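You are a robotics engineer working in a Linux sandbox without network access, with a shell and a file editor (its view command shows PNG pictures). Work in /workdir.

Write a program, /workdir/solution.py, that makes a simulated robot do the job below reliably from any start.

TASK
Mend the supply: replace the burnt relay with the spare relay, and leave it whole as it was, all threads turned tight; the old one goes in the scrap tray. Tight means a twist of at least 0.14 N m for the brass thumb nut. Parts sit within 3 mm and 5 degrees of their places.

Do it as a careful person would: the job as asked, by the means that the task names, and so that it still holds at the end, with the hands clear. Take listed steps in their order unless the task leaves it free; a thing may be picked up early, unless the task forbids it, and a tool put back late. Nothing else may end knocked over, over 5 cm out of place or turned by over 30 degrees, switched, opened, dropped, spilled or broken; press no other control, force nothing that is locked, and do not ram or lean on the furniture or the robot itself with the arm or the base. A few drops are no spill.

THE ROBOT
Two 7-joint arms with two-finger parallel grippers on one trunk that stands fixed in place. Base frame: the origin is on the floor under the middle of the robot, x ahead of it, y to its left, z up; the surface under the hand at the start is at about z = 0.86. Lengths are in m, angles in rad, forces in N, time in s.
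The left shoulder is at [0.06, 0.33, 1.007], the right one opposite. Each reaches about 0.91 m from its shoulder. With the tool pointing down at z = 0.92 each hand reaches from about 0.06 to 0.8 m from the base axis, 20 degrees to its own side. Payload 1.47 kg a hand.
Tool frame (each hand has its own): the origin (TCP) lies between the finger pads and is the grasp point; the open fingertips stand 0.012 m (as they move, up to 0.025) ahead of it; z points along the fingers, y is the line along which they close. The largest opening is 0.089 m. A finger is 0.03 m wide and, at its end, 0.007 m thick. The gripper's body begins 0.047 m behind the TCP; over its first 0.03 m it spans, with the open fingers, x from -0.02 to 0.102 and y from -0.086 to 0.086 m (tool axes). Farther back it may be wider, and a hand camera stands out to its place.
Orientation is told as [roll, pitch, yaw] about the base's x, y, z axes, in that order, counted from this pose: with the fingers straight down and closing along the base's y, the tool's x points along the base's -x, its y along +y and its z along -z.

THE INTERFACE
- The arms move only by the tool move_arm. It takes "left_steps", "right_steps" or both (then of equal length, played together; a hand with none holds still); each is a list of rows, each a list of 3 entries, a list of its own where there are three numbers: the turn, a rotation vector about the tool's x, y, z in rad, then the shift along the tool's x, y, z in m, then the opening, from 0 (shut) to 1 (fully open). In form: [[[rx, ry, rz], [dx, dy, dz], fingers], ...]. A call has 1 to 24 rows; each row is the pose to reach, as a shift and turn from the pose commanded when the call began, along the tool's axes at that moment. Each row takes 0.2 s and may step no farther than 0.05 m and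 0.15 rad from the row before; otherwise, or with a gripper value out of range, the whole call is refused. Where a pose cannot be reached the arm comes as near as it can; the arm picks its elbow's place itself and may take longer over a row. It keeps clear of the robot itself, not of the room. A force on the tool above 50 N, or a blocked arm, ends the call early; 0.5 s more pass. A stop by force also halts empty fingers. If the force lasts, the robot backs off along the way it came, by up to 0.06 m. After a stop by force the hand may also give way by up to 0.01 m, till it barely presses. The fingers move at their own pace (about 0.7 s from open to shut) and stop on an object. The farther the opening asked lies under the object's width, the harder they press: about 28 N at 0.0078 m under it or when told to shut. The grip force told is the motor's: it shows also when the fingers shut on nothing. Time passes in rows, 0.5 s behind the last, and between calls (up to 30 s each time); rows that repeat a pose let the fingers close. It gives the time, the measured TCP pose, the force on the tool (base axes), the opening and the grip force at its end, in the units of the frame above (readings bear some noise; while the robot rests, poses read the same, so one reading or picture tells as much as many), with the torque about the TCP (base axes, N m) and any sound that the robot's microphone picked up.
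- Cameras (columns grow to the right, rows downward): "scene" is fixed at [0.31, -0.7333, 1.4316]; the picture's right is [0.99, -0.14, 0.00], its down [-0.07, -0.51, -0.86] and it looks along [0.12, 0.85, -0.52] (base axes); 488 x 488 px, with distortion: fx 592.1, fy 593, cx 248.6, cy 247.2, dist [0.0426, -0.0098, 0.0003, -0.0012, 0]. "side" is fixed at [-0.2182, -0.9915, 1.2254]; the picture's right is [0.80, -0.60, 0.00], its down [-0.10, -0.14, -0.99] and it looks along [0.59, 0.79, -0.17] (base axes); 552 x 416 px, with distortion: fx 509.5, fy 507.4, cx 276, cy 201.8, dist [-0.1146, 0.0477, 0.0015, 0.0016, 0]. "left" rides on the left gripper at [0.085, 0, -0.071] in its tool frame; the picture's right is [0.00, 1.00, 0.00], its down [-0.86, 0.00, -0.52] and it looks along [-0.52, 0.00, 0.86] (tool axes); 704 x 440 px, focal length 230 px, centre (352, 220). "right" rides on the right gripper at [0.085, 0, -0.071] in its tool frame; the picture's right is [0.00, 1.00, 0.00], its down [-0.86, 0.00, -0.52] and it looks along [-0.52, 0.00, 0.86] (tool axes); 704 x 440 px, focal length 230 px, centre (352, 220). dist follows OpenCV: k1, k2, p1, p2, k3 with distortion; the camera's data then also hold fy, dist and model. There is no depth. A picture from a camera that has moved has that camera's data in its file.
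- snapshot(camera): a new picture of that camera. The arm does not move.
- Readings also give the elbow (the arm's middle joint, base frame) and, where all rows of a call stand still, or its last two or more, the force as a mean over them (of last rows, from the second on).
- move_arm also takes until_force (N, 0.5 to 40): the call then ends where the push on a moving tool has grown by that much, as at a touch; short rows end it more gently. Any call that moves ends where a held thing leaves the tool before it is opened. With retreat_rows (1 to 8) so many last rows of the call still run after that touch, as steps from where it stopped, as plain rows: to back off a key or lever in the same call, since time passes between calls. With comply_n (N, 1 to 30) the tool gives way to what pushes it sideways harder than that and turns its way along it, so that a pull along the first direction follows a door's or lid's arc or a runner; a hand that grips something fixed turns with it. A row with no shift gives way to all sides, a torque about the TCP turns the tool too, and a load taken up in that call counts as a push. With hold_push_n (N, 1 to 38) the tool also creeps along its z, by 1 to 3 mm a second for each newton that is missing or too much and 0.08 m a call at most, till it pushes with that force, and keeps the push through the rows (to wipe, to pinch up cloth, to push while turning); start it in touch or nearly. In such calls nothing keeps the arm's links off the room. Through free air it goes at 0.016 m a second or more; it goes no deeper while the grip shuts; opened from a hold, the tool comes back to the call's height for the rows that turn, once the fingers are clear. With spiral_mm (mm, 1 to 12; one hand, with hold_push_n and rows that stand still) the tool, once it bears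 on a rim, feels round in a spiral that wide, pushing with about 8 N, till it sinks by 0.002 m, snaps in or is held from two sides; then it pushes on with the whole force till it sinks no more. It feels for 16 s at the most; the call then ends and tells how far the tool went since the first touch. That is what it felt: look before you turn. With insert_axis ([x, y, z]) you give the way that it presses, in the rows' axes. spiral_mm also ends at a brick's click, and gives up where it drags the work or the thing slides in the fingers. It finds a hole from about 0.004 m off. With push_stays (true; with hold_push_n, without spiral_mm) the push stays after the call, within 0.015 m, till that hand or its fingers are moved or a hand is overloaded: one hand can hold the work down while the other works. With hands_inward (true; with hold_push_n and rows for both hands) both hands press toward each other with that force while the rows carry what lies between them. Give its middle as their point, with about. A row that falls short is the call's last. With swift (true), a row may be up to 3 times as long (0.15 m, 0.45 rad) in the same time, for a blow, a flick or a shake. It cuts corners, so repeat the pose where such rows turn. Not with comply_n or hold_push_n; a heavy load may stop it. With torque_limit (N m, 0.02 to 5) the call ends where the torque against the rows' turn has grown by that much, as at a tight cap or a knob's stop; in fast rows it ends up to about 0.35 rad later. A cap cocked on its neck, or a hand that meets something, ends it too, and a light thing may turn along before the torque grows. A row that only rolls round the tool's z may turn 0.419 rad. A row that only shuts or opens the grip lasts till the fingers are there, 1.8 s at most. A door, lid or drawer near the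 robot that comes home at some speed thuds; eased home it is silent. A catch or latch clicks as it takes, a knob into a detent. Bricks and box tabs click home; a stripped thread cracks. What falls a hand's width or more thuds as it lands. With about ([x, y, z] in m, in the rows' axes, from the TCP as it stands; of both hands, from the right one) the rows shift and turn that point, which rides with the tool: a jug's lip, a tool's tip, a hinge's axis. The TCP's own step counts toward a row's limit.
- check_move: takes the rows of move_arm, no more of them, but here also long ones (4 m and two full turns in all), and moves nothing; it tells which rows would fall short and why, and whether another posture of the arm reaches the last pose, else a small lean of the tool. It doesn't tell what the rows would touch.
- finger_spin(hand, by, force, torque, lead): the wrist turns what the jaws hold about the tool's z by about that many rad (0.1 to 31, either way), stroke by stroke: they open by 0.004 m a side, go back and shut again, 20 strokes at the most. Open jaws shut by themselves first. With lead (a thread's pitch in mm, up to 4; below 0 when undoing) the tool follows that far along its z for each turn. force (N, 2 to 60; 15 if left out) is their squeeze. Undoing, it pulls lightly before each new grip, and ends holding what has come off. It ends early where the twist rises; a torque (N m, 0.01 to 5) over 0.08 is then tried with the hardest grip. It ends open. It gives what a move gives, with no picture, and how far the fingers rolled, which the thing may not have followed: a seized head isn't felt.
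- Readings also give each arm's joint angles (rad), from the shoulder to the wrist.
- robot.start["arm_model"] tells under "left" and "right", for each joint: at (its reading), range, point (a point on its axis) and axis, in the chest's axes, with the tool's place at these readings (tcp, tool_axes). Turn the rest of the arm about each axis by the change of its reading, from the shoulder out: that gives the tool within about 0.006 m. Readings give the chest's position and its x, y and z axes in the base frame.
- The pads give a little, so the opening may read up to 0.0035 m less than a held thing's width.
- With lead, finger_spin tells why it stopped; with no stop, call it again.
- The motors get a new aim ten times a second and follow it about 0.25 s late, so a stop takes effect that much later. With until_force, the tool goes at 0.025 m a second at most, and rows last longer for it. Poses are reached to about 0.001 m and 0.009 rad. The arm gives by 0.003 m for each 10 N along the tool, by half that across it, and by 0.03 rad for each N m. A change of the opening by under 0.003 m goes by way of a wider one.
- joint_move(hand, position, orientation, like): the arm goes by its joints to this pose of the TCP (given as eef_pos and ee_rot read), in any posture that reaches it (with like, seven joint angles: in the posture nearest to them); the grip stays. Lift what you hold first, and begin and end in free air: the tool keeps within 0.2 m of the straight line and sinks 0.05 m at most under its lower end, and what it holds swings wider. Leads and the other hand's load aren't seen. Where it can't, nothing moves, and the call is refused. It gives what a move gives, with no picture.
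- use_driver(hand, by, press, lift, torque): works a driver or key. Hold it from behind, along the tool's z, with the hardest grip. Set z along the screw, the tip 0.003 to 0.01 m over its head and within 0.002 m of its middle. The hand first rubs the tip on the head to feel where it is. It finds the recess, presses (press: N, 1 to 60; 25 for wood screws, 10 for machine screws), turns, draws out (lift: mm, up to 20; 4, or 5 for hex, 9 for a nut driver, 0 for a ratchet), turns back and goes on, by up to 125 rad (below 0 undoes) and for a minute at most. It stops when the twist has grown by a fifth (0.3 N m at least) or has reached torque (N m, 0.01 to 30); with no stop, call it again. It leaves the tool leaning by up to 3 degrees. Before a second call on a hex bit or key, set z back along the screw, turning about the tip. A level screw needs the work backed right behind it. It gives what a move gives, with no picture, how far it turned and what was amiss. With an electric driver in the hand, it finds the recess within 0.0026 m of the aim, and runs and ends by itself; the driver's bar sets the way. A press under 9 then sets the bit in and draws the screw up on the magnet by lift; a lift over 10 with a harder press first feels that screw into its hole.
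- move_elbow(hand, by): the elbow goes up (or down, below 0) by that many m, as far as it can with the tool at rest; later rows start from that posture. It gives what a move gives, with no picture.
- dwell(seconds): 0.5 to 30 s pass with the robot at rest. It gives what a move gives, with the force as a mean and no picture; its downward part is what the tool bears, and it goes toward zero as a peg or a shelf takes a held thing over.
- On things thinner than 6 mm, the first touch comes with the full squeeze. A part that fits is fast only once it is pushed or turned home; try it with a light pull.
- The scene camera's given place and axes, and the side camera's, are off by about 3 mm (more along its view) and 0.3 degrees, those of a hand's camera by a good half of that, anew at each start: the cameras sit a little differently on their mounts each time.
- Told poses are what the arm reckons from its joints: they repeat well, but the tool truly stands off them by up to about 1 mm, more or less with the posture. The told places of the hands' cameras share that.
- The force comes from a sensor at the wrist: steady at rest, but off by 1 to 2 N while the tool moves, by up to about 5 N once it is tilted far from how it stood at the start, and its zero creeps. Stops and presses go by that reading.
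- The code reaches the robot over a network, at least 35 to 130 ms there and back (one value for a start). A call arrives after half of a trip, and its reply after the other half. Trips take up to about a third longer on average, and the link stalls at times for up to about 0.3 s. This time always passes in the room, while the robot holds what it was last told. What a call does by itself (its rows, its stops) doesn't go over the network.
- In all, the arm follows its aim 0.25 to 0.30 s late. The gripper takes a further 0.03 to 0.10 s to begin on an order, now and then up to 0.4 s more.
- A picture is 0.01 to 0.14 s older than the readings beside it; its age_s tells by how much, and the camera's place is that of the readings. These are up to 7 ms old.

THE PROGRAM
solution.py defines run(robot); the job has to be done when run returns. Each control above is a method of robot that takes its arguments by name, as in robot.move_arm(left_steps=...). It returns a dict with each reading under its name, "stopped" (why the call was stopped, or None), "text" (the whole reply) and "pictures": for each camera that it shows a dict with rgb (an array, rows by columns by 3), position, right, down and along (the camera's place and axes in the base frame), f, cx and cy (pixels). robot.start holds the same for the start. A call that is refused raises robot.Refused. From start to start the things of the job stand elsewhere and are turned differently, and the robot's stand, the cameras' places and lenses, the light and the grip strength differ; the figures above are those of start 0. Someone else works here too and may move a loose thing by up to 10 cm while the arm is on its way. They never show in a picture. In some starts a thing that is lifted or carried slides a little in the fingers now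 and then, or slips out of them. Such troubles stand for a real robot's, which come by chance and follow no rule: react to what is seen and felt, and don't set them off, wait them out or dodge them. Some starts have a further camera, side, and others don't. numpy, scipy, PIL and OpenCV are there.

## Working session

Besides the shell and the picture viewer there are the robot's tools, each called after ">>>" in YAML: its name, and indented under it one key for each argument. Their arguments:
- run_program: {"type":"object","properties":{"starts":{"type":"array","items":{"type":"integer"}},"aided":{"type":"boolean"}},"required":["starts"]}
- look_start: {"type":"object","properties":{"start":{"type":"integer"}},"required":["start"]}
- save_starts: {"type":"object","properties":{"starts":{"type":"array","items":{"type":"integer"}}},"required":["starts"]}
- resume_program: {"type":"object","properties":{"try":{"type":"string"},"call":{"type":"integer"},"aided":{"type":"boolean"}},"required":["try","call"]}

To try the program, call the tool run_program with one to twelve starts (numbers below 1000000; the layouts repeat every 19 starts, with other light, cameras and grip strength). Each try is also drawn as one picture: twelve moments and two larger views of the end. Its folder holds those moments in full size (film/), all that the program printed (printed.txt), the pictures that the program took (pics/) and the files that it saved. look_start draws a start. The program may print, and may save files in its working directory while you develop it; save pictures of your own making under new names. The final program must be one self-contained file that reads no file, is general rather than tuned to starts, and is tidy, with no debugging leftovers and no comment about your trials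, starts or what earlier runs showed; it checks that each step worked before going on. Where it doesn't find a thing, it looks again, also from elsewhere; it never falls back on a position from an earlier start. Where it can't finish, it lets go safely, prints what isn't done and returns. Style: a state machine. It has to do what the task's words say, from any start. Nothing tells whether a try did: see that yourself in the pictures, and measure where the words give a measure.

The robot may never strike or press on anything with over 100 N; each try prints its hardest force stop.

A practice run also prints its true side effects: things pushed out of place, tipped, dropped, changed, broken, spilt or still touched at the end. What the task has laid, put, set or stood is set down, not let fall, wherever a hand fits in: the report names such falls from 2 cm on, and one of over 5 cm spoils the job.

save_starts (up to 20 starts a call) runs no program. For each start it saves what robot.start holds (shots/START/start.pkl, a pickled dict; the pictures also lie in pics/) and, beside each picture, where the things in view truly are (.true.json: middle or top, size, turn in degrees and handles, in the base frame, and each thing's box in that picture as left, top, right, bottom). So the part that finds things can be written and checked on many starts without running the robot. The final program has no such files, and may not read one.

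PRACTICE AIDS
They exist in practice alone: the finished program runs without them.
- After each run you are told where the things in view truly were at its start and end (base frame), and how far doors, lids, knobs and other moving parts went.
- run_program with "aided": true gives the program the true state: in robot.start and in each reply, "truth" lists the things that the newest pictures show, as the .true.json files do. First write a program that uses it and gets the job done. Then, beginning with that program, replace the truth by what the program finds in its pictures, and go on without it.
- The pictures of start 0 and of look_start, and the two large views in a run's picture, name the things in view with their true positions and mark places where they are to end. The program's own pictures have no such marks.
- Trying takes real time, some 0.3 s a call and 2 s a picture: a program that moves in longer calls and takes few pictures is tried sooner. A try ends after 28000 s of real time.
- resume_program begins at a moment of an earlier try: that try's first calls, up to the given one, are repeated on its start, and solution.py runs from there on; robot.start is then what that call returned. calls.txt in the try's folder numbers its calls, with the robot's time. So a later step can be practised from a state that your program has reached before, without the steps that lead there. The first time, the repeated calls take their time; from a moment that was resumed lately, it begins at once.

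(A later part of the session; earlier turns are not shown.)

```bash
cd /workdir; ls; wc -l src/*; ls runs | tail -20; grep -n "===" runs/036_start67/log.txt | tail -50
```

```text
build.sh
dev
old
pics
runs
shots
solution.py
src
start0
v
  140 src/a_base.py
  127 src/b_view.py
  261 src/c_shape.py
  257 src/d_find.py
  253 src/e_arm.py
  171 src/f_parts.py
  439 src/g_bench.py
  425 src/h_job.py
 2073 total
035_start51
035_start52
035_start53
035_start54
035_start55
035_start56
035_start61
035_start68
036_start36
036_start57
036_start58
036_start59
036_start60
036_start62
036_start63
036_start64
036_start65
036_start66
036_start67
036_start68
1:=== SURVEY None t=0 call 0
22:=== UNDO_NUT nut t=31.9 call 18
64:=== PARK_NUT nut t=108.2 call 59
72:=== RECOVER nut t=119.4 call 65
91:=== UNDO_NUT nut t=141.8 call 86
141:=== PARK_NUT nut t=238.2 call 134
153:=== LIFT_COVER cover t=253.2 call 143
168:=== PARK_COVER cover t=269.1 call 156
183:=== FIND_SOCKET None t=284.4 call 167
188:=== PULL_RELAY burnt relay t=293.1 call 171
218:=== SCRAP_RELAY burnt relay t=337.5 call 201
230:=== PLUG_SPARE spare relay t=352.3 call 212
275:=== FIT_COVER cover t=405.1 call 249
313:=== START_NUT nut t=445.5 call 283
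352:=== TIGHTEN_NUT nut t=489.4 call 317
418:=== START_NUT nut t=596.6 call 375
428:=== RECOVER nut t=608.3 call 382
447:=== START_NUT nut t=631.5 call 403
467:=== RECOVER nut t=664.2 call 420
505:=== RECOVER nut t=732.2 call 470
```

```bash
cd /workdir; cat src/a_base.py src/e_arm.py
```

```text
"""Replace the burnt relay of a bench supply with the spare one.

The job runs as a state machine over what is known of the parts (see Job).  Each
part is found by fitting a model of its edges to the pictures.  It is looked at
again just before it is gripped or set down, and every step is checked by sight
or touch before the next one begins.
"""
import copy
import math
from collections import Counter, namedtuple
from contextlib import suppress
from enum import Enum, auto
from itertools import combinations, product

import cv2
import numpy as np
from scipy import ndimage
from scipy.optimize import least_squares
from scipy.spatial.transform import Rotation

# ---------------------------------------------------------------------- sizes
# Lengths are in metres.  A part's frame has its origin in the middle of its
# underside, with z up and x along the supply's long side.

BENCH = 0.86                        # height of the bench top
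CASE = (0.200, 0.120, 0.064)
WALL = 0.003
COVER = (0.200, 0.120, 0.003)
HANDLE = (0.060, 0.014, 0.020)
STUD_X, STUD_TOP = 0.086, 0.077     # the studs, in the case's frame
SOCKET = (0.036, 0.0, 0.0137)       # a relay that is plugged in, likewise
RELAY = (0.021, 0.028, 0.0415)      # with its pins
PINS = 0.0065
NUT_RADIUS, NUT_HEIGHT = 0.011, 0.013
COLLAR_RADIUS, COLLAR = 0.0065, 0.004   # the nut's narrow lower end
PITCH = 0.0008
TRAY = (0.129, 0.099, 0.030)
TRAY_FLOOR = 0.004

HANDS = ("right", "left")
SHOULDER = {"right": np.array([0.06, -0.33, 1.007]), "left": np.array([0.06, 0.33, 1.007])}
FULL_OPENING = 0.0888
DOWN = np.diag([-1.0, 1.0, -1.0, 1.0])      # the tool's axes at zero roll, pitch and yaw
HALF_TURN = np.diag([-1.0, -1.0, 1.0, 1.0])


# ---------------------------------------------------------------------- poses

def pose(position=(0, 0, 0), turn=(0, 0, 0)):
    """A 4 x 4 pose from a position and a rotation vector."""
    matrix = np.eye(4)
    matrix[:3, :3] = Rotation.from_rotvec(turn).as_matrix()
    matrix[:3, 3] = position
    return matrix


def level(x, y, z, yaw=0.0):
    return pose((x, y, z), (0, 0, yaw))


def shifted(matrix, x=0.0, y=0.0, z=0.0):
    """The pose moved along the base's axes."""
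    return pose((x, y, z)) @ matrix


def at_height(matrix, z):
    return shifted(matrix, z=z - matrix[2, 3])


def levelled(matrix, z):
    return level(matrix[0, 3], matrix[1, 3], z, yaw_of(matrix))


def either_way(matrix):
    """Both poses in which a part that is alike end for end fills a place."""
    return [matrix, matrix @ HALF_TURN]


def inverse(matrix):
    return np.linalg.inv(matrix)


def carry(matrix, points):
    """Points of a frame, told in the frame that holds it."""
    return np.asarray(points, float) @ matrix[:3, :3].T + matrix[:3, 3]


def raised(points, z):
    """Points of a level plane at this height."""
    return np.insert(points, 2, z, axis=-1)


def turn_of(matrix):
    return Rotation.from_matrix(matrix[:3, :3]).as_rotvec()


def yaw_of(matrix):
    return math.atan2(-matrix[0, 1], matrix[1, 1])


def tilt_of(matrix):
    return math.acos(min(1.0, abs(matrix[2, 2])))


def heading(angle):
    return np.array([math.cos(angle), math.sin(angle)])


def wrap(angle, period=2 * math.pi):
    return (angle + period / 2) % period - period / 2


def apart(a, b):
    """The level distance between two poses."""
    return float(np.linalg.norm(a[:2, 3] - b[:2, 3]))


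def block(size, x=0.0, y=0.0, z=0.0):
    """The low and the high corner of a box that stands at this place."""
    half = np.array([size[0] / 2, size[1] / 2, 0.0])
    return np.array([-half, half + (0, 0, size[2])]) + (x, y, z)


def corners(low, high):
    return np.array([(x, y, z) for x in (low[0], high[0]) for y in (low[1], high[1])
                     for z in (low[2], high[2])])


def entries(points, eye, blocks):
    """At what share of their way the lines from points to an eye enter each block, or nan."""
    sight = eye - points
    ends = (np.array(blocks)[:, :, None] - points) / np.where(sight == 0, 1e-9, sight)
    enter, leave = ends.min(1).max(2), ends.max(1).min(2)
    return np.where(enter < leave, enter, np.nan)


def fingertip_lead(opening):
    """How far the fingertips stand ahead of the TCP; the fingers swing on links."""
    return math.sqrt(0.055 ** 2 - (opening / 2 - 0.0089) ** 2) - 0.030


# ----------------------------------------------------------------------- arms

HOVER = 0.985           # the height of the TCP at which an empty hand clears all on the bench
HEADROOM = 0.953        # and the height at which what it carries does
FULL_STRETCH = 0.643    # from shoulder to wrist
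EASY_STRETCH = 0.630
LEAST_STRETCH = 0.215
FULL_TWIST = 2.9        # of the wrist, counted from where the camera is on the far side
UPPER_ARM, FOREARM, WRIST_DROP, WRIST_OFFSET = 0.2977, 0.3512, 0.247, 0.076


def drawn_up(tool, height):
    """The tool's pose so much higher, on a way that runs edgeways with its pads."""
    way = UP - tool[2, 1] * tool[:3, 1]
    return shifted(tool, *way * height / way[2])


class Setback(Exception):
    """A step did not work out."""


class Arm:
    """One arm with its gripper and its camera."""

    def __init__(self, robot, name, readings):
        self.robot, self.name, self.readings = robot, name, readings
        self.shoulder = SHOULDER[name]
        self.opening = FULL_OPENING     # as ordered
        self.mount = None               # the camera's true place against its told one
        self.load = None                # the part in the fingers
        self.grasp = None               # the tool's pose in that part's frame
        self.source = None              # the tool's pose where it took that part
        self.parked = False

    @property
    def tool(self):
        turn = Rotation.from_euler("xyz", self.readings[f"{self.name}_ee_rot"]).as_rotvec()
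        return pose(self.readings[f"{self.name}_eef_pos"], turn) @ DOWN

    @property
    def width(self):
        return self.readings[f"{self.name}_gripper_width"]

    @property
    def twisting(self):
        """The twist on the tool, counter-clockwise as seen from above."""
        return self.readings[f"{self.name}_moment"][2]

    @property
    def held(self):
        """The pose of the part in the fingers."""
        return self.tool @ inverse(self.grasp)

    @property
    def cruise(self):
        """The height at which the hand clears all on the bench with what it holds."""
        hanging = self.tool[2, 3] - self.load.kind.shape.bottom(self.held) if self.load else 0.0
        return max(HOVER, HEADROOM + hanging)

    def call(self, control, **arguments):
        try:
            reply = getattr(self.robot, control)(**arguments)
        except self.robot.Refused as refusal:
            raise Setback(f"{control} was refused: {refusal}") from refusal
        self.readings.update(reply)
        if self.load and self.width < self.load.width(self.grasp) - 0.005:
            part = self.unload(Status.LOST)
            self.rest()
            self.set_fingers(0.035)
            raise Setback(f"the {part.name} slipped out of the fingers")
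        return reply

    def take(self, part, where):
        """Note that a part at this pose is in the hand, where the pads have centred it."""
        held = inverse(self.tool) @ where
        self.grasp = inverse(shifted(held, y=-carry(held, part.kind.shape.centre)[1]))
        self.load, self.source, part.status = part, self.tool, Status.HELD

    def unload(self, status):
        """Note that the held part leaves the hand where it is now, and return it."""
        part = self.load
        part.pose, part.status = self.held, status
        self.load = self.grasp = None
        return part

    # What the arm can reach.

    def azimuth(self, tool):
        return math.atan2(tool[1, 3] - self.shoulder[1], tool[0, 3] - self.shoulder[0])

    def twist(self, tool):
        return wrap(yaw_of(tool) - self.azimuth(tool) - math.pi)

    def with_twist(self, position, twist):
        """The pose of the tool that points down at this place, with the wrist so turned."""
        return level(*position, twist + self.azimuth(pose(position)) + math.pi) @ DOWN

    def wrist(self, tool):
        along = tool[:3, 2]
        flange = tool[:3, 3] - WRIST_DROP * along - self.shoulder
        outward = flange - (flange @ along) * along
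        return flange - WRIST_OFFSET * outward / np.linalg.norm(outward)

    def stretch(self, tool):
        return float(np.linalg.norm(self.wrist(tool)))

    def strain(self, tool):
        """How unwelcome it is to work at this pose; infinite where it cannot be done."""
        stretch = max(self.stretch(tool), self.stretch(at_height(tool, HOVER)))
        crowding = tool[1, 3] * -np.sign(self.shoulder[1])      # on the other arm's side
        if (not LEAST_STRETCH < stretch < FULL_STRETCH or abs(self.twist(tool)) > FULL_TWIST
                or crowding > 0.21 or tool[2, 2] > 0):
            return math.inf
        return max(0.0, stretch - EASY_STRETCH) * 200

    def within_reach(self, tool):
        """The pose, drawn in toward the shoulder as far as it has to be."""
        while self.stretch(tool) > FULL_STRETCH:
            tool = shifted(tool, *-0.002 * heading(self.azimuth(tool)))
        return tool

    def posture(self, tool):
        """Joint angles with the elbow upright, which keeps it off the wall and the other arm."""
        wrist = self.wrist(tool)
        span = min(np.linalg.norm(wrist), 0.648)
        bend = math.acos((UPPER_ARM ** 2 + FOREARM ** 2 - span ** 2) / (2 * UPPER_ARM * FOREARM))
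        lift = math.acos((UPPER_ARM ** 2 + span ** 2 - FOREARM ** 2) / (2 * UPPER_ARM * span))
        second = math.atan2(math.hypot(*wrist[:2]), wrist[2]) - lift - 0.177
        fourth = math.pi + 0.4 - bend
        azimuth = self.azimuth(tool)
        sixth = math.pi - second - fourth + math.asin(tool[:2, 2] @ heading(azimuth))
        last = self.twist(tool) * (1 if self.name == "left" else -1)
        return [-azimuth, second, 0.0, fourth, 0.0, sixth, last]

    # Moving.

    def play(self, steps, **options):
        """Run poses, each told in the frame of the tool as it stands."""
        rows = [[turn_of(step).tolist(), step[:3, 3].tolist(), self.opening / FULL_OPENING]
                for step in steps]
        self.parked = False
        return self.call("move_arm", **{f"{self.name}_steps": rows}, **options)

    def move(self, target, step=0.03, **options):
        """Go straight to a nearby pose."""
        change = inverse(self.tool) @ target
        shift, turn = change[:3, 3], turn_of(change)
        needed = max(np.linalg.norm(shift) / step, np.linalg.norm(turn) / 0.12)
        count = min(max(1, math.ceil(needed)), 24)
        return self.play([pose(shift * k / count, turn * k / count)
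                          for k in range(1, count + 1)], **options)

    def rise(self, height, step=0.03, **options):
        """Go up or down by so much, and leave the aim otherwise as it is."""
        return self.move(shifted(self.tool, z=height), step, **options)

    def feel_down(self, depth, force=3.0):
        """Sink gently by this depth at the most; true if something was touched."""
        return self.rise(-depth, 0.0015, until_force=force)["stopped"] is not None

    def draw_out(self, height, force):
        """Rise gently by this height; if something holds back with this force, sink again."""
        start = self.tool
        free = self.rise(height, 0.002, until_force=force)["stopped"] is None
        if not free:
            self.move(start)
        return free

    def feel_round(self, force, millimetres):
        """Feel for a hole in a spiral and press home with this force; true if one was found."""
        reply = self.play([np.eye(4)] * 2, hold_push_n=force, spiral_mm=millimetres)
        return "it sank" in reply["text"]

    def is_caught(self, way):
        """Whether the held part is stopped on both sides when it is moved a little along a way."""
        middle = self.tool
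        stops = [self.move(shifted(middle, *side * 0.003 * way), 0.0005, until_force=3.0)["stopped"]
                 for side in (1, -1)]
        self.move(middle)
        return all(stops)

    def ease_to(self, target, tolerance=0.0004):
        """Come down onto a pose in short steps, each of which mends what is left of the error."""
        for height in (0.004, 0.002, 0.0, 0.0, 0.0):
            self.move(drawn_up(target, height), 0.015)
            turned = abs(wrap(yaw_of(self.tool) - yaw_of(target)))
            if height == 0 and apart(self.tool, target) < tolerance and turned < 10 * tolerance:
                break

    def withdraw(self):
        height = self.cruise - self.tool[2, 3]
        if height > 0.004:
            above = shifted(self.tool, z=height) if self.load else drawn_up(self.tool, height)
            self.move(self.within_reach(above))

    def hover(self, target):
        """Go to the place over a pose, or as near to it as the arm reaches."""
        self.travel(self.within_reach(at_height(target, self.cruise)))

    def travel(self, target):
        """Go to a pose at or above the cruising height, by legs short enough to be straight."""
        self.withdraw()
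        start = self.tool
        twists = (np.clip(self.twist(start), -3.0, 3.0), np.clip(self.twist(target), -3.0, 3.0))
        distance = np.linalg.norm(target[:3, 3] - start[:3, 3])
        if distance < 0.04 and abs(twists[1] - twists[0]) < 0.3:
            self.move(target)
        else:
            legs = max(1, math.ceil(distance / 0.15))
            for share in np.arange(1, legs + 1) / legs:
                position = start[:3, 3] + share * (target[:3, 3] - start[:3, 3])
                via = self.with_twist(position, twists[0] + share * (twists[1] - twists[0]))
                self._swing(target if share == 1 else self.within_reach(via))
        if np.linalg.norm(self.tool[:3, 3] - target[:3, 3]) > 0.01:
            raise Setback(f"the {self.name} hand did not get where it was sent")

    def _swing(self, target):
        self.parked = False
        angles = Rotation.from_matrix((target @ DOWN)[:3, :3]).as_euler("xyz")
        self.call("joint_move", hand=self.name, position=target[:3, 3].tolist(),
                  orientation=angles.tolist(), like=self.posture(target))

    def park(self):
        """Hold the hand high on its own side, looking at the bench."""
        if not self.parked:
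            side = np.sign(self.shoulder[1])
            self.travel(self.with_twist((0.40, 0.34 * side, 1.27), 2.4 * side))
            self.parked = True

    def roll(self, angle, lead=0.0, **options):
        """Turn about the tool's axis, clockwise as seen from above, and advance along it."""
        count = max(1, math.ceil(abs(angle) / 0.41))
        return self.play([pose((0, 0, lead * k / count), (0, 0, angle * k / count))
                          for k in range(1, count + 1)], **options)

    def set_fingers(self, opening):
        self.opening = min(opening, FULL_OPENING)
        self.play([np.eye(4)])

    def rest(self):
        self.call("dwell", seconds=0.5)

    # Looking.

    def view(self, picture):
        return View(picture, self.mount, self.width, self.tool)

    def look(self):
        if not self.parked:
            self.rest()
        return self.view(self.call("snapshot", camera=self.name)["pictures"][self.name])
```

```bash
cd /workdir; cat src/h_job.py
```

```text
# -------------------------------------------------------------------- the job

END_TWIST = 2.6             # of the wrist, at either end of a stroke at a nut
NUT_GAP = 0.034             # the opening with which the fingers pass round a nut
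THREAD_START = 0.005        # how high a nut sits over its seat before its thread takes
TIGHT = 0.14                # N m


class State(Enum):
    SURVEY = auto()
    RECOVER = auto()
    UNDO_NUT = auto()
    PARK_NUT = auto()
    LIFT_COVER = auto()
    PARK_COVER = auto()
    FIND_SOCKET = auto()
    PULL_RELAY = auto()
    SCRAP_RELAY = auto()
    TURN_UP = auto()
    PLUG_SPARE = auto()
    FIT_COVER = auto()
    START_NUT = auto()
    TIGHTEN_NUT = auto()
    INSPECT = auto()
    DONE = auto()


class Job(Workbench):
    """The state machine.  Each state is a method that works on one part.

    The next state follows from what is known of the parts, so that the job goes on
    from the right step when one of them has slipped or has been moved.
    """

    MOST_VISITS = 16        # to one state
    MOST_SETBACKS = {State.RECOVER: 2}      # in a row; 5 in the other states

    def __init__(self, robot):
        super().__init__(robot)
        self.first_views = [arm.view(robot.start["pictures"][arm.name]) for arm in self.arms]
        self.first_views.append(View(robot.start["pictures"]["scene"]))
        self.socket_found = self.inspected = False

    def run(self):
        visits, setbacks = Counter(), Counter()
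        while True:
            state, part = self.next_state()
            visits[state] += 1
            if (state is State.DONE or visits[state] > self.MOST_VISITS
                    or setbacks[state] >= self.MOST_SETBACKS.get(state, 5)):
                break
            try:
                getattr(self, state.name.lower())(part)
                setbacks[state] = 0
            except Setback as setback:
                setbacks[state] += 1
                print(f"{state.name}: {setback}.")
        self.finish()

    def next_state(self):
        """The state to enter, and the part that it works on."""
        if self.cover_place is None:
            return State.SURVEY, None
        for part in self.parts:
            if part.status is Status.LOST:
                return State.RECOVER, part
        nuts = sorted(self.nuts, key=lambda nut: (
            nut.status is not Status.HELD, self.arm_for(nut) is not self.active))
        if self.spare.status is not Status.FITTED:
            return self.opening_state(nuts)
        return self.closing_state(nuts)

    def opening_state(self, nuts):
        for nut in nuts:
            if self.in_the_way(nut):
                return State.PARK_NUT, nut
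        for nut in nuts:
            if nut.status is Status.FITTED:
                return State.UNDO_NUT, nut
        if self.closed:
            return State.LIFT_COVER, self.cover
        if self.in_the_way(self.cover):
            return State.PARK_COVER, self.cover
        if not self.socket_found:
            return State.FIND_SOCKET, None
        if self.burnt.status is Status.FITTED:
            return State.PULL_RELAY, self.burnt
        if self.burnt.status is not Status.SCRAPPED:
            return State.SCRAP_RELAY, self.burnt
        return (State.TURN_UP if self.turner(self.spare) else State.PLUG_SPARE), self.spare

    def closing_state(self, nuts):
        if not self.closed:
            return State.FIT_COVER, self.cover
        for nut in nuts:
            if nut.status is Status.FITTED and not nut.tight:
                return State.TIGHTEN_NUT, nut
        for nut in nuts:
            if nut.status is not Status.FITTED:
                return (State.TURN_UP if self.turner(nut) else State.START_NUT), nut
        if self.burnt.status is not Status.SCRAPPED:
            return State.SCRAP_RELAY, self.burnt
        return (State.DONE if self.inspected else State.INSPECT), None

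    def in_the_way(self, part):
        """Whether a part that has been taken off is still to be put aside."""
        if part.status is not Status.LOOSE:
            return part.status is Status.HELD
        if self.closed and gap_to(self.cover_place, COVER, part.centre) < 0.045:
            return True
        points = carry(part.pose, part.kind.shape.corners)
        return part.bottom > BENCH + 0.012 or gap_to(self.supply, CASE, points).min() < 0.005

    def turner(self, part):
        """The arm that can turn up a part from where it lies, if there is one."""
        if part.status is Status.LOOSE and part.quarters:
            return next((arm for arm in self.arms if self.can_turn(part, arm, part.pose)), None)
        return None

    # The states.

    def survey(self, _):
        views = self.first_views
        self.find_supply(views)
        for part in (self.tray, self.spare):
            self.find_standing(part, views)
        for view in views:
            self.add_to_map(view)
        arm, grasp = self.choose_grasp(self.cover, [self.cover.pose])
        self.look_at_supply(self.engage(arm))
        self.cover_place = self.free_place(self.cover, arm, grasp, arm)

    def recover(self, part):
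        """Find a lost part, and see whether it has fallen onto its seat or into the tray."""
        part.pose, part.status, part.just_found = self.locate(part), Status.LOOSE, True
        if part is not self.cover and math.dist(part.pose[:3, 3], self.seat_of(part)[:3, 3]) < 0.03:
            with suppress(Setback):
                self.over_case(self.active, self.active.tool)
                self.look_at_supply(self.active)
        off = inverse(self.seat_of(part)) @ part.pose
        square = part in self.nuts or abs(wrap(yaw_of(off), math.pi)) < 0.05
        if (square and off[2, 2] > 0.999 and math.hypot(*off[:2, 3]) < 0.003
                and -0.004 < off[2, 3] < part.SEAT_PLAY):
            part.pose, part.status = self.seat_of(part), Status.FITTED
            if part in self.nuts:
                part.rise, part.tight = np.clip(off[2, 3], 0.0, THREAD_START), False
        elif part is self.burnt and self.in_tray(part):
            part.status = Status.SCRAPPED

    def undo_nut(self, nut):
        arm = self.round_nut(nut)
        nut.tight = False
        for _ in range(16):
            self.stroke(arm, nut, -1, 0.0)
            if nut.rise > 0.9 * THREAD_START:
                arm.take(nut, levelled(arm.tool, nut.pose[2, 3] + THREAD_START))
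                if arm.draw_out(0.015, 4.0):
                    return
                self.leave_on_stud(arm)
            self.wind_back(arm, -1)
        raise Setback("the nut does not come off")

    def park_nut(self, nut):
        arm = self.holder(nut) or self.grip(nut, [nut.pose])
        self.put_aside(arm, self.arm_for(nut))

    def lift_cover(self, cover):
        self.grip(cover, either_way(self.cover_place))

    def park_cover(self, cover):
        arm = self.holder(cover) or self.grip(cover, either_way(self.cover_place))
        self.put_aside(arm, arm)

    def find_socket(self, _):
        """Turn the supply's frame so that x points to the green board, which has the socket."""
        arm = self.engage(self.nearest_arm(self.supply[:2, 3]))
        above = min(either_way(self.supply @ level(0, 0, 0.18, math.pi / 2) @ DOWN),
                    key=lambda tool: tool[0, 0] + 9 * (abs(arm.twist(tool)) > FULL_TWIST))
        arm.travel(arm.within_reach(above @ pose((-0.04, 0, 0))))
        view = self.look_at_supply(arm)
        board = Grid((0.012, -0.03), (0.07, 0.04), 0.003).points.reshape(-1, 2)
        green = []
        for side in (1, -1):
            pixels = view.project(carry(self.supply, raised(board * side, 0.007)))
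            green.append(is_green(sample(view.rgb, pixels)).mean())
        if max(green) < 0.05 + 2 * min(green):
            raise Setback("the board with the socket is not to be seen")
        if green[1] > green[0]:
            self.supply = self.supply @ HALF_TURN
            self.nuts[0].seat, self.nuts[1].seat = self.nuts[1].seat, self.nuts[0].seat
        self.place_supply(self.supply)
        self.socket_found = True

    def pull_relay(self, relay):
        self.grip(relay, self.places_in_tray(relay))

    def scrap_relay(self, relay):
        arm, place = self.fetch(relay, self.places_in_tray(relay))
        if arm:
            arm.hover(place @ arm.grasp)
            before = self.tray.pose
            self.look_at(self.tray, arm)
            self.land(arm, shifted(place, *(self.tray.pose - before)[:2, 3]))
            self.check_tray(arm)

    def turn_up(self, part):
        """Give a part that is tipped over a quarter turn toward standing upright."""
        arm = self.engage(self.turner(part))
        grasp, turned = part.tipping(arm.azimuth(pose(part.centre)))
        arm.set_fingers(part.width(grasp) + FINGER_ROOM)
        arm.hover(part.pose @ grasp)
        self.pick_up(arm, part, grasp)
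        arm.rise(0.017)
        arm.move(shifted(turned @ arm.grasp, z=0.035))
        self.land(arm, turned)
        part.status = Status.LOST

    def plug_spare(self, spare):
        arm, goal = self.fetch(spare, either_way(self.seat_of(spare)))
        if not arm:
            return
        way_round = inverse(self.seat_of(spare)) @ goal
        self.over_case(arm, goal @ arm.grasp)
        self.look_at_supply(arm)
        seated = self.seat_of(spare) @ way_round @ arm.grasp
        arm.move(at_height(seated, HOVER + 0.01))
        self.descend(arm, shifted(seated, z=0.019))
        arm.ease_to(shifted(seated, z=0.014))
        arm.feel_down(0.016)
        if not arm.feel_round(28.0, 4.0) or arm.tool[2, 3] - seated[2, 3] > PINS:
            arm.rise(0.02, 0.002)
            self.start_afresh(arm, "the spare relay did not go into its socket")
        self.let_go(arm, Status.FITTED)
        self.over_case(arm, arm.tool)
        if abs(self.height_over_seat(spare, self.look_at_supply(arm))) > 0.0025:
            spare.status = Status.LOST
            raise Setback("the spare relay is not seen to be home")

    def fit_cover(self, cover):
        arm, goal = self.fetch(cover, either_way(self.seat_of(cover)))
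        if not arm:
            return
        way_round = inverse(self.seat_of(cover)) @ goal
        above = at_height(goal @ arm.grasp, HOVER + 0.035)
        beside = min((above @ pose((0, side * 0.17, 0)) for side in (-1, 1)),
                     key=lambda tool: tool[0, 3] + 9 * (abs(arm.twist(tool)) > FULL_TWIST))
        arm.travel(arm.within_reach(beside))
        self.look_at_supply(arm)
        arm.hover(self.seat_of(cover) @ way_round @ arm.grasp)
        self.look_at_load(arm)
        seated = self.seat_of(cover) @ way_round @ arm.grasp
        self.descend(arm, shifted(seated, z=0.022))
        arm.ease_to(shifted(seated, z=0.016))
        arm.feel_down(0.02)
        if arm.tool[2, 3] - seated[2, 3] > 0.007:
            arm.feel_round(5.0, 4.0)
        proud = arm.tool[2, 3] - seated[2, 3]
        if proud > 0.007:
            arm.rise(0.018, 0.003)
            self.start_afresh(arm, "the cover did not go over the studs")
        self.let_go(arm, Status.FITTED if proud < 0.002 else Status.LOST)
        if self.closed:
            self.look_at_supply(arm)

    def start_nut(self, nut):
        arm = self.arm_for(nut)
        over = self.over_stud(arm, nut)
        goals = [levelled(over, self.seat_of(nut)[2, 3]) @ level(0, 0, 0, turn)
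                 for turn in np.arange(16) * math.pi / 8]
        arm, _ = self.fetch(nut, goals)
        if not arm:
            return
        arm.hover(self.over_stud(arm, nut))
        self.look_at_supply(arm)
        seated = level(*self.seat_of(nut)[:3, 3], yaw_of(arm.held)) @ arm.grasp
        self.descend(arm, shifted(seated, z=0.021))
        arm.ease_to(shifted(seated, z=0.016))
        arm.feel_down(0.02)
        lengthways = self.supply[:3, 0]
        caught = arm.is_caught(lengthways) or arm.feel_round(4.0, 4.0) or arm.is_caught(lengthways)
        if not caught or abs(arm.tool[2, 3] - seated[2, 3] - THREAD_START) > 0.006:
            arm.rise(0.018, 0.003)
            self.start_afresh(arm, "the nut did not go onto its stud")
        self.leave_on_stud(arm)
        nut.rise = THREAD_START
        self.stroke(arm, nut, 1, 0.0, hold_push_n=4.0)
        arm.set_fingers(NUT_GAP)

    def tighten_nut(self, nut):
        arm = self.round_nut(nut)
        stops = 0
        for _ in range(11):
            self.wind_back(arm, 1)
            stopped = self.stroke(arm, nut, 1, 2 * NUT_RADIUS - 0.0035, torque_limit=0.08)
            stops = stops + 1 if stopped else 0
            if stops == 2:
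                break
        self.wind_back(arm, 0)
        arm.call("finger_spin", hand=arm.name, by=4.0, lead=1000 * PITCH, torque=0.24)
        borne = self.twist_borne(arm)
        arm.hover(self.over_stud(arm, nut))
        height = min(nut.rise, self.height_over_seat(nut, self.look_at_supply(arm)))
        if height > 0.0025 or borne < TIGHT + 0.01:
            nut.status = Status.LOST
            raise Setback(f"the nut bears {borne:.2f} N m, {1000 * height:.1f} mm over its seat")
        print(f"A nut is on its seat and bears a twist of {borne:.2f} N m.")
        nut.tight = True

    def inspect(self, _):
        """See that the burnt relay is still in the tray."""
        arm = self.engage(self.looking_arm(self.tray.pose[:2, 3]))
        arm.hover(arm.with_twist(self.tray.pose[:3, 3], np.sign(arm.shoulder[1]) * END_TWIST))
        self.look_at(self.tray, arm)
        self.check_tray(arm)
        self.inspected = True

    def finish(self):
        """Put what is held aside or else back, take the hands away, and tell what is not done."""
        for arm in self.arms:
            with suppress(Setback):
                if arm.load:
                    self.put_aside(arm, arm)
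        for arm in sorted(self.arms, key=lambda arm: arm is not self.active):
            with suppress(Setback):
                if arm.load:
                    arm.hover(arm.source)
                    self.land(arm, arm.source @ inverse(arm.grasp))
                arm.set_fingers(max(arm.opening, arm.width + 0.006))
                arm.park()
        steps = {"the burnt relay is not in the scrap tray": self.burnt.status is Status.SCRAPPED,
                 "the spare relay is not plugged in": self.spare.status is Status.FITTED,
                 "the cover is not on": self.closed,
                 "a thumb nut is not tight": all(nut.tight for nut in self.nuts)}
        undone = [words for words, done in steps.items() if not done]
        print(f"Not done: {'; '.join(undone)}." if undone else "The supply is mended.")

    # What the states have in common.

    def arm_for(self, nut):
        """The arm that works at a nut's stud."""
        return self.nearest_arm(self.seat_of(nut)[:2, 3])

    def over_stud(self, arm, nut):
        """The hand's pose above a nut's seat, with the camera over the cover to see its slots."""
        seat = self.seat_of(nut)
        outward = seat[:2, 3] - self.supply[:2, 3]
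        tool = level(*seat[:2, 3], HOVER, math.atan2(outward[1], outward[0])) @ DOWN
        return arm.with_twist(tool[:3, 3], np.clip(arm.twist(tool), -END_TWIST, END_TWIST))

    def round_nut(self, nut):
        """Bring the open fingers round a nut that is on its stud."""
        arm = self.engage(self.arm_for(nut))
        if arm.strain(self.over_stud(arm, nut)) == math.inf:
            raise Setback("a nut is out of reach")
        arm.set_fingers(NUT_GAP)
        arm.travel(self.over_stud(arm, nut))
        self.look_at_supply(arm)
        grip = nut.pose[2, 3] + nut.GRIP + np.clip(nut.rise, 0.0005, THREAD_START)
        target = at_height(self.over_stud(arm, nut), grip)
        self.descend(arm, shifted(target, z=0.005))
        arm.ease_to(target)
        return arm

    def leave_on_stud(self, arm):
        nut = arm.unload(Status.FITTED)
        nut.pose = self.seat_of(nut)

    def stroke(self, arm, nut, way, opening, **options):
        """Turn a nut as far as the wrist goes: clockwise if way is 1, back if it is -1."""
        arm.set_fingers(opening)
        if not max(opening + 0.001, 2 * NUT_RADIUS - 0.004) < arm.width < 2 * NUT_RADIUS + 0.002:
            arm.set_fingers(NUT_GAP)
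            nut.status = Status.LOST
            raise Setback("the fingers did not close on the nut")
        before = arm.twist(arm.tool)
        angle = before + way * END_TWIST
        stopped = arm.roll(angle, PITCH * angle / (2 * math.pi), **options)["stopped"]
        nut.rise += PITCH * (arm.twist(arm.tool) - before) / (2 * math.pi)
        return stopped

    def wind_back(self, arm, way):
        arm.set_fingers(NUT_GAP)
        arm.roll(arm.twist(arm.tool) - way * END_TWIST)

    def twist_borne(self, arm):
        """Turn on a nut in small steps, and return the greatest twist that it stands against."""
        arm.rest()
        zero, borne = arm.twisting, 0.0
        arm.set_fingers(0.0)
        for _ in range(12):
            arm.roll(0.04)
            borne = max(borne, arm.twisting - zero)
            if borne > TIGHT + 0.05:
                break
        arm.set_fingers(NUT_GAP)
        return borne

    def height_over_seat(self, part, view):
        fit = part.kind.near(view, part.pose, 0.0, 0.0, (0.0005, 0.0005, 0.01, 1e-6, 1e-6, 0.02))
        return fit.pose[2, 3] - part.pose[2, 3] if fit else math.inf

    def places_in_tray(self, part):
        lies = [part.kind.shape.lie(part.quarters, k * math.pi / 2) for k in range(4)]
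        return [level(*self.tray.pose[:2, 3], BENCH + TRAY_FLOOR, k * math.pi / 4) @ lie
                for k in range(8) for lie in lies]

    def in_tray(self, part):
        inside = gap_to(self.tray.pose, np.subtract(TRAY, 0.02), part.centre) == 0
        return inside and part.bottom < BENCH + TRAY_FLOOR + 0.004

    def check_tray(self, arm):
        """See whether something lies in the tray; if not, the burnt relay is lost."""
        view = arm.look()
        floor = Grid((-0.045, -0.032), (0.046, 0.033), 0.002).points.reshape(-1, 2)
        pixels = view.project(carry(self.tray.pose, raised(floor, 0.02)))
        filled = view.sees(pixels) & ~is_red(sample(view.rgb, pixels))
        self.burnt.status = Status.SCRAPPED if filled.sum() > 60 else Status.LOST
        if self.burnt.status is Status.LOST:
            raise Setback("the burnt relay is not in the tray")


def run(robot):
    Job(robot).run()
```

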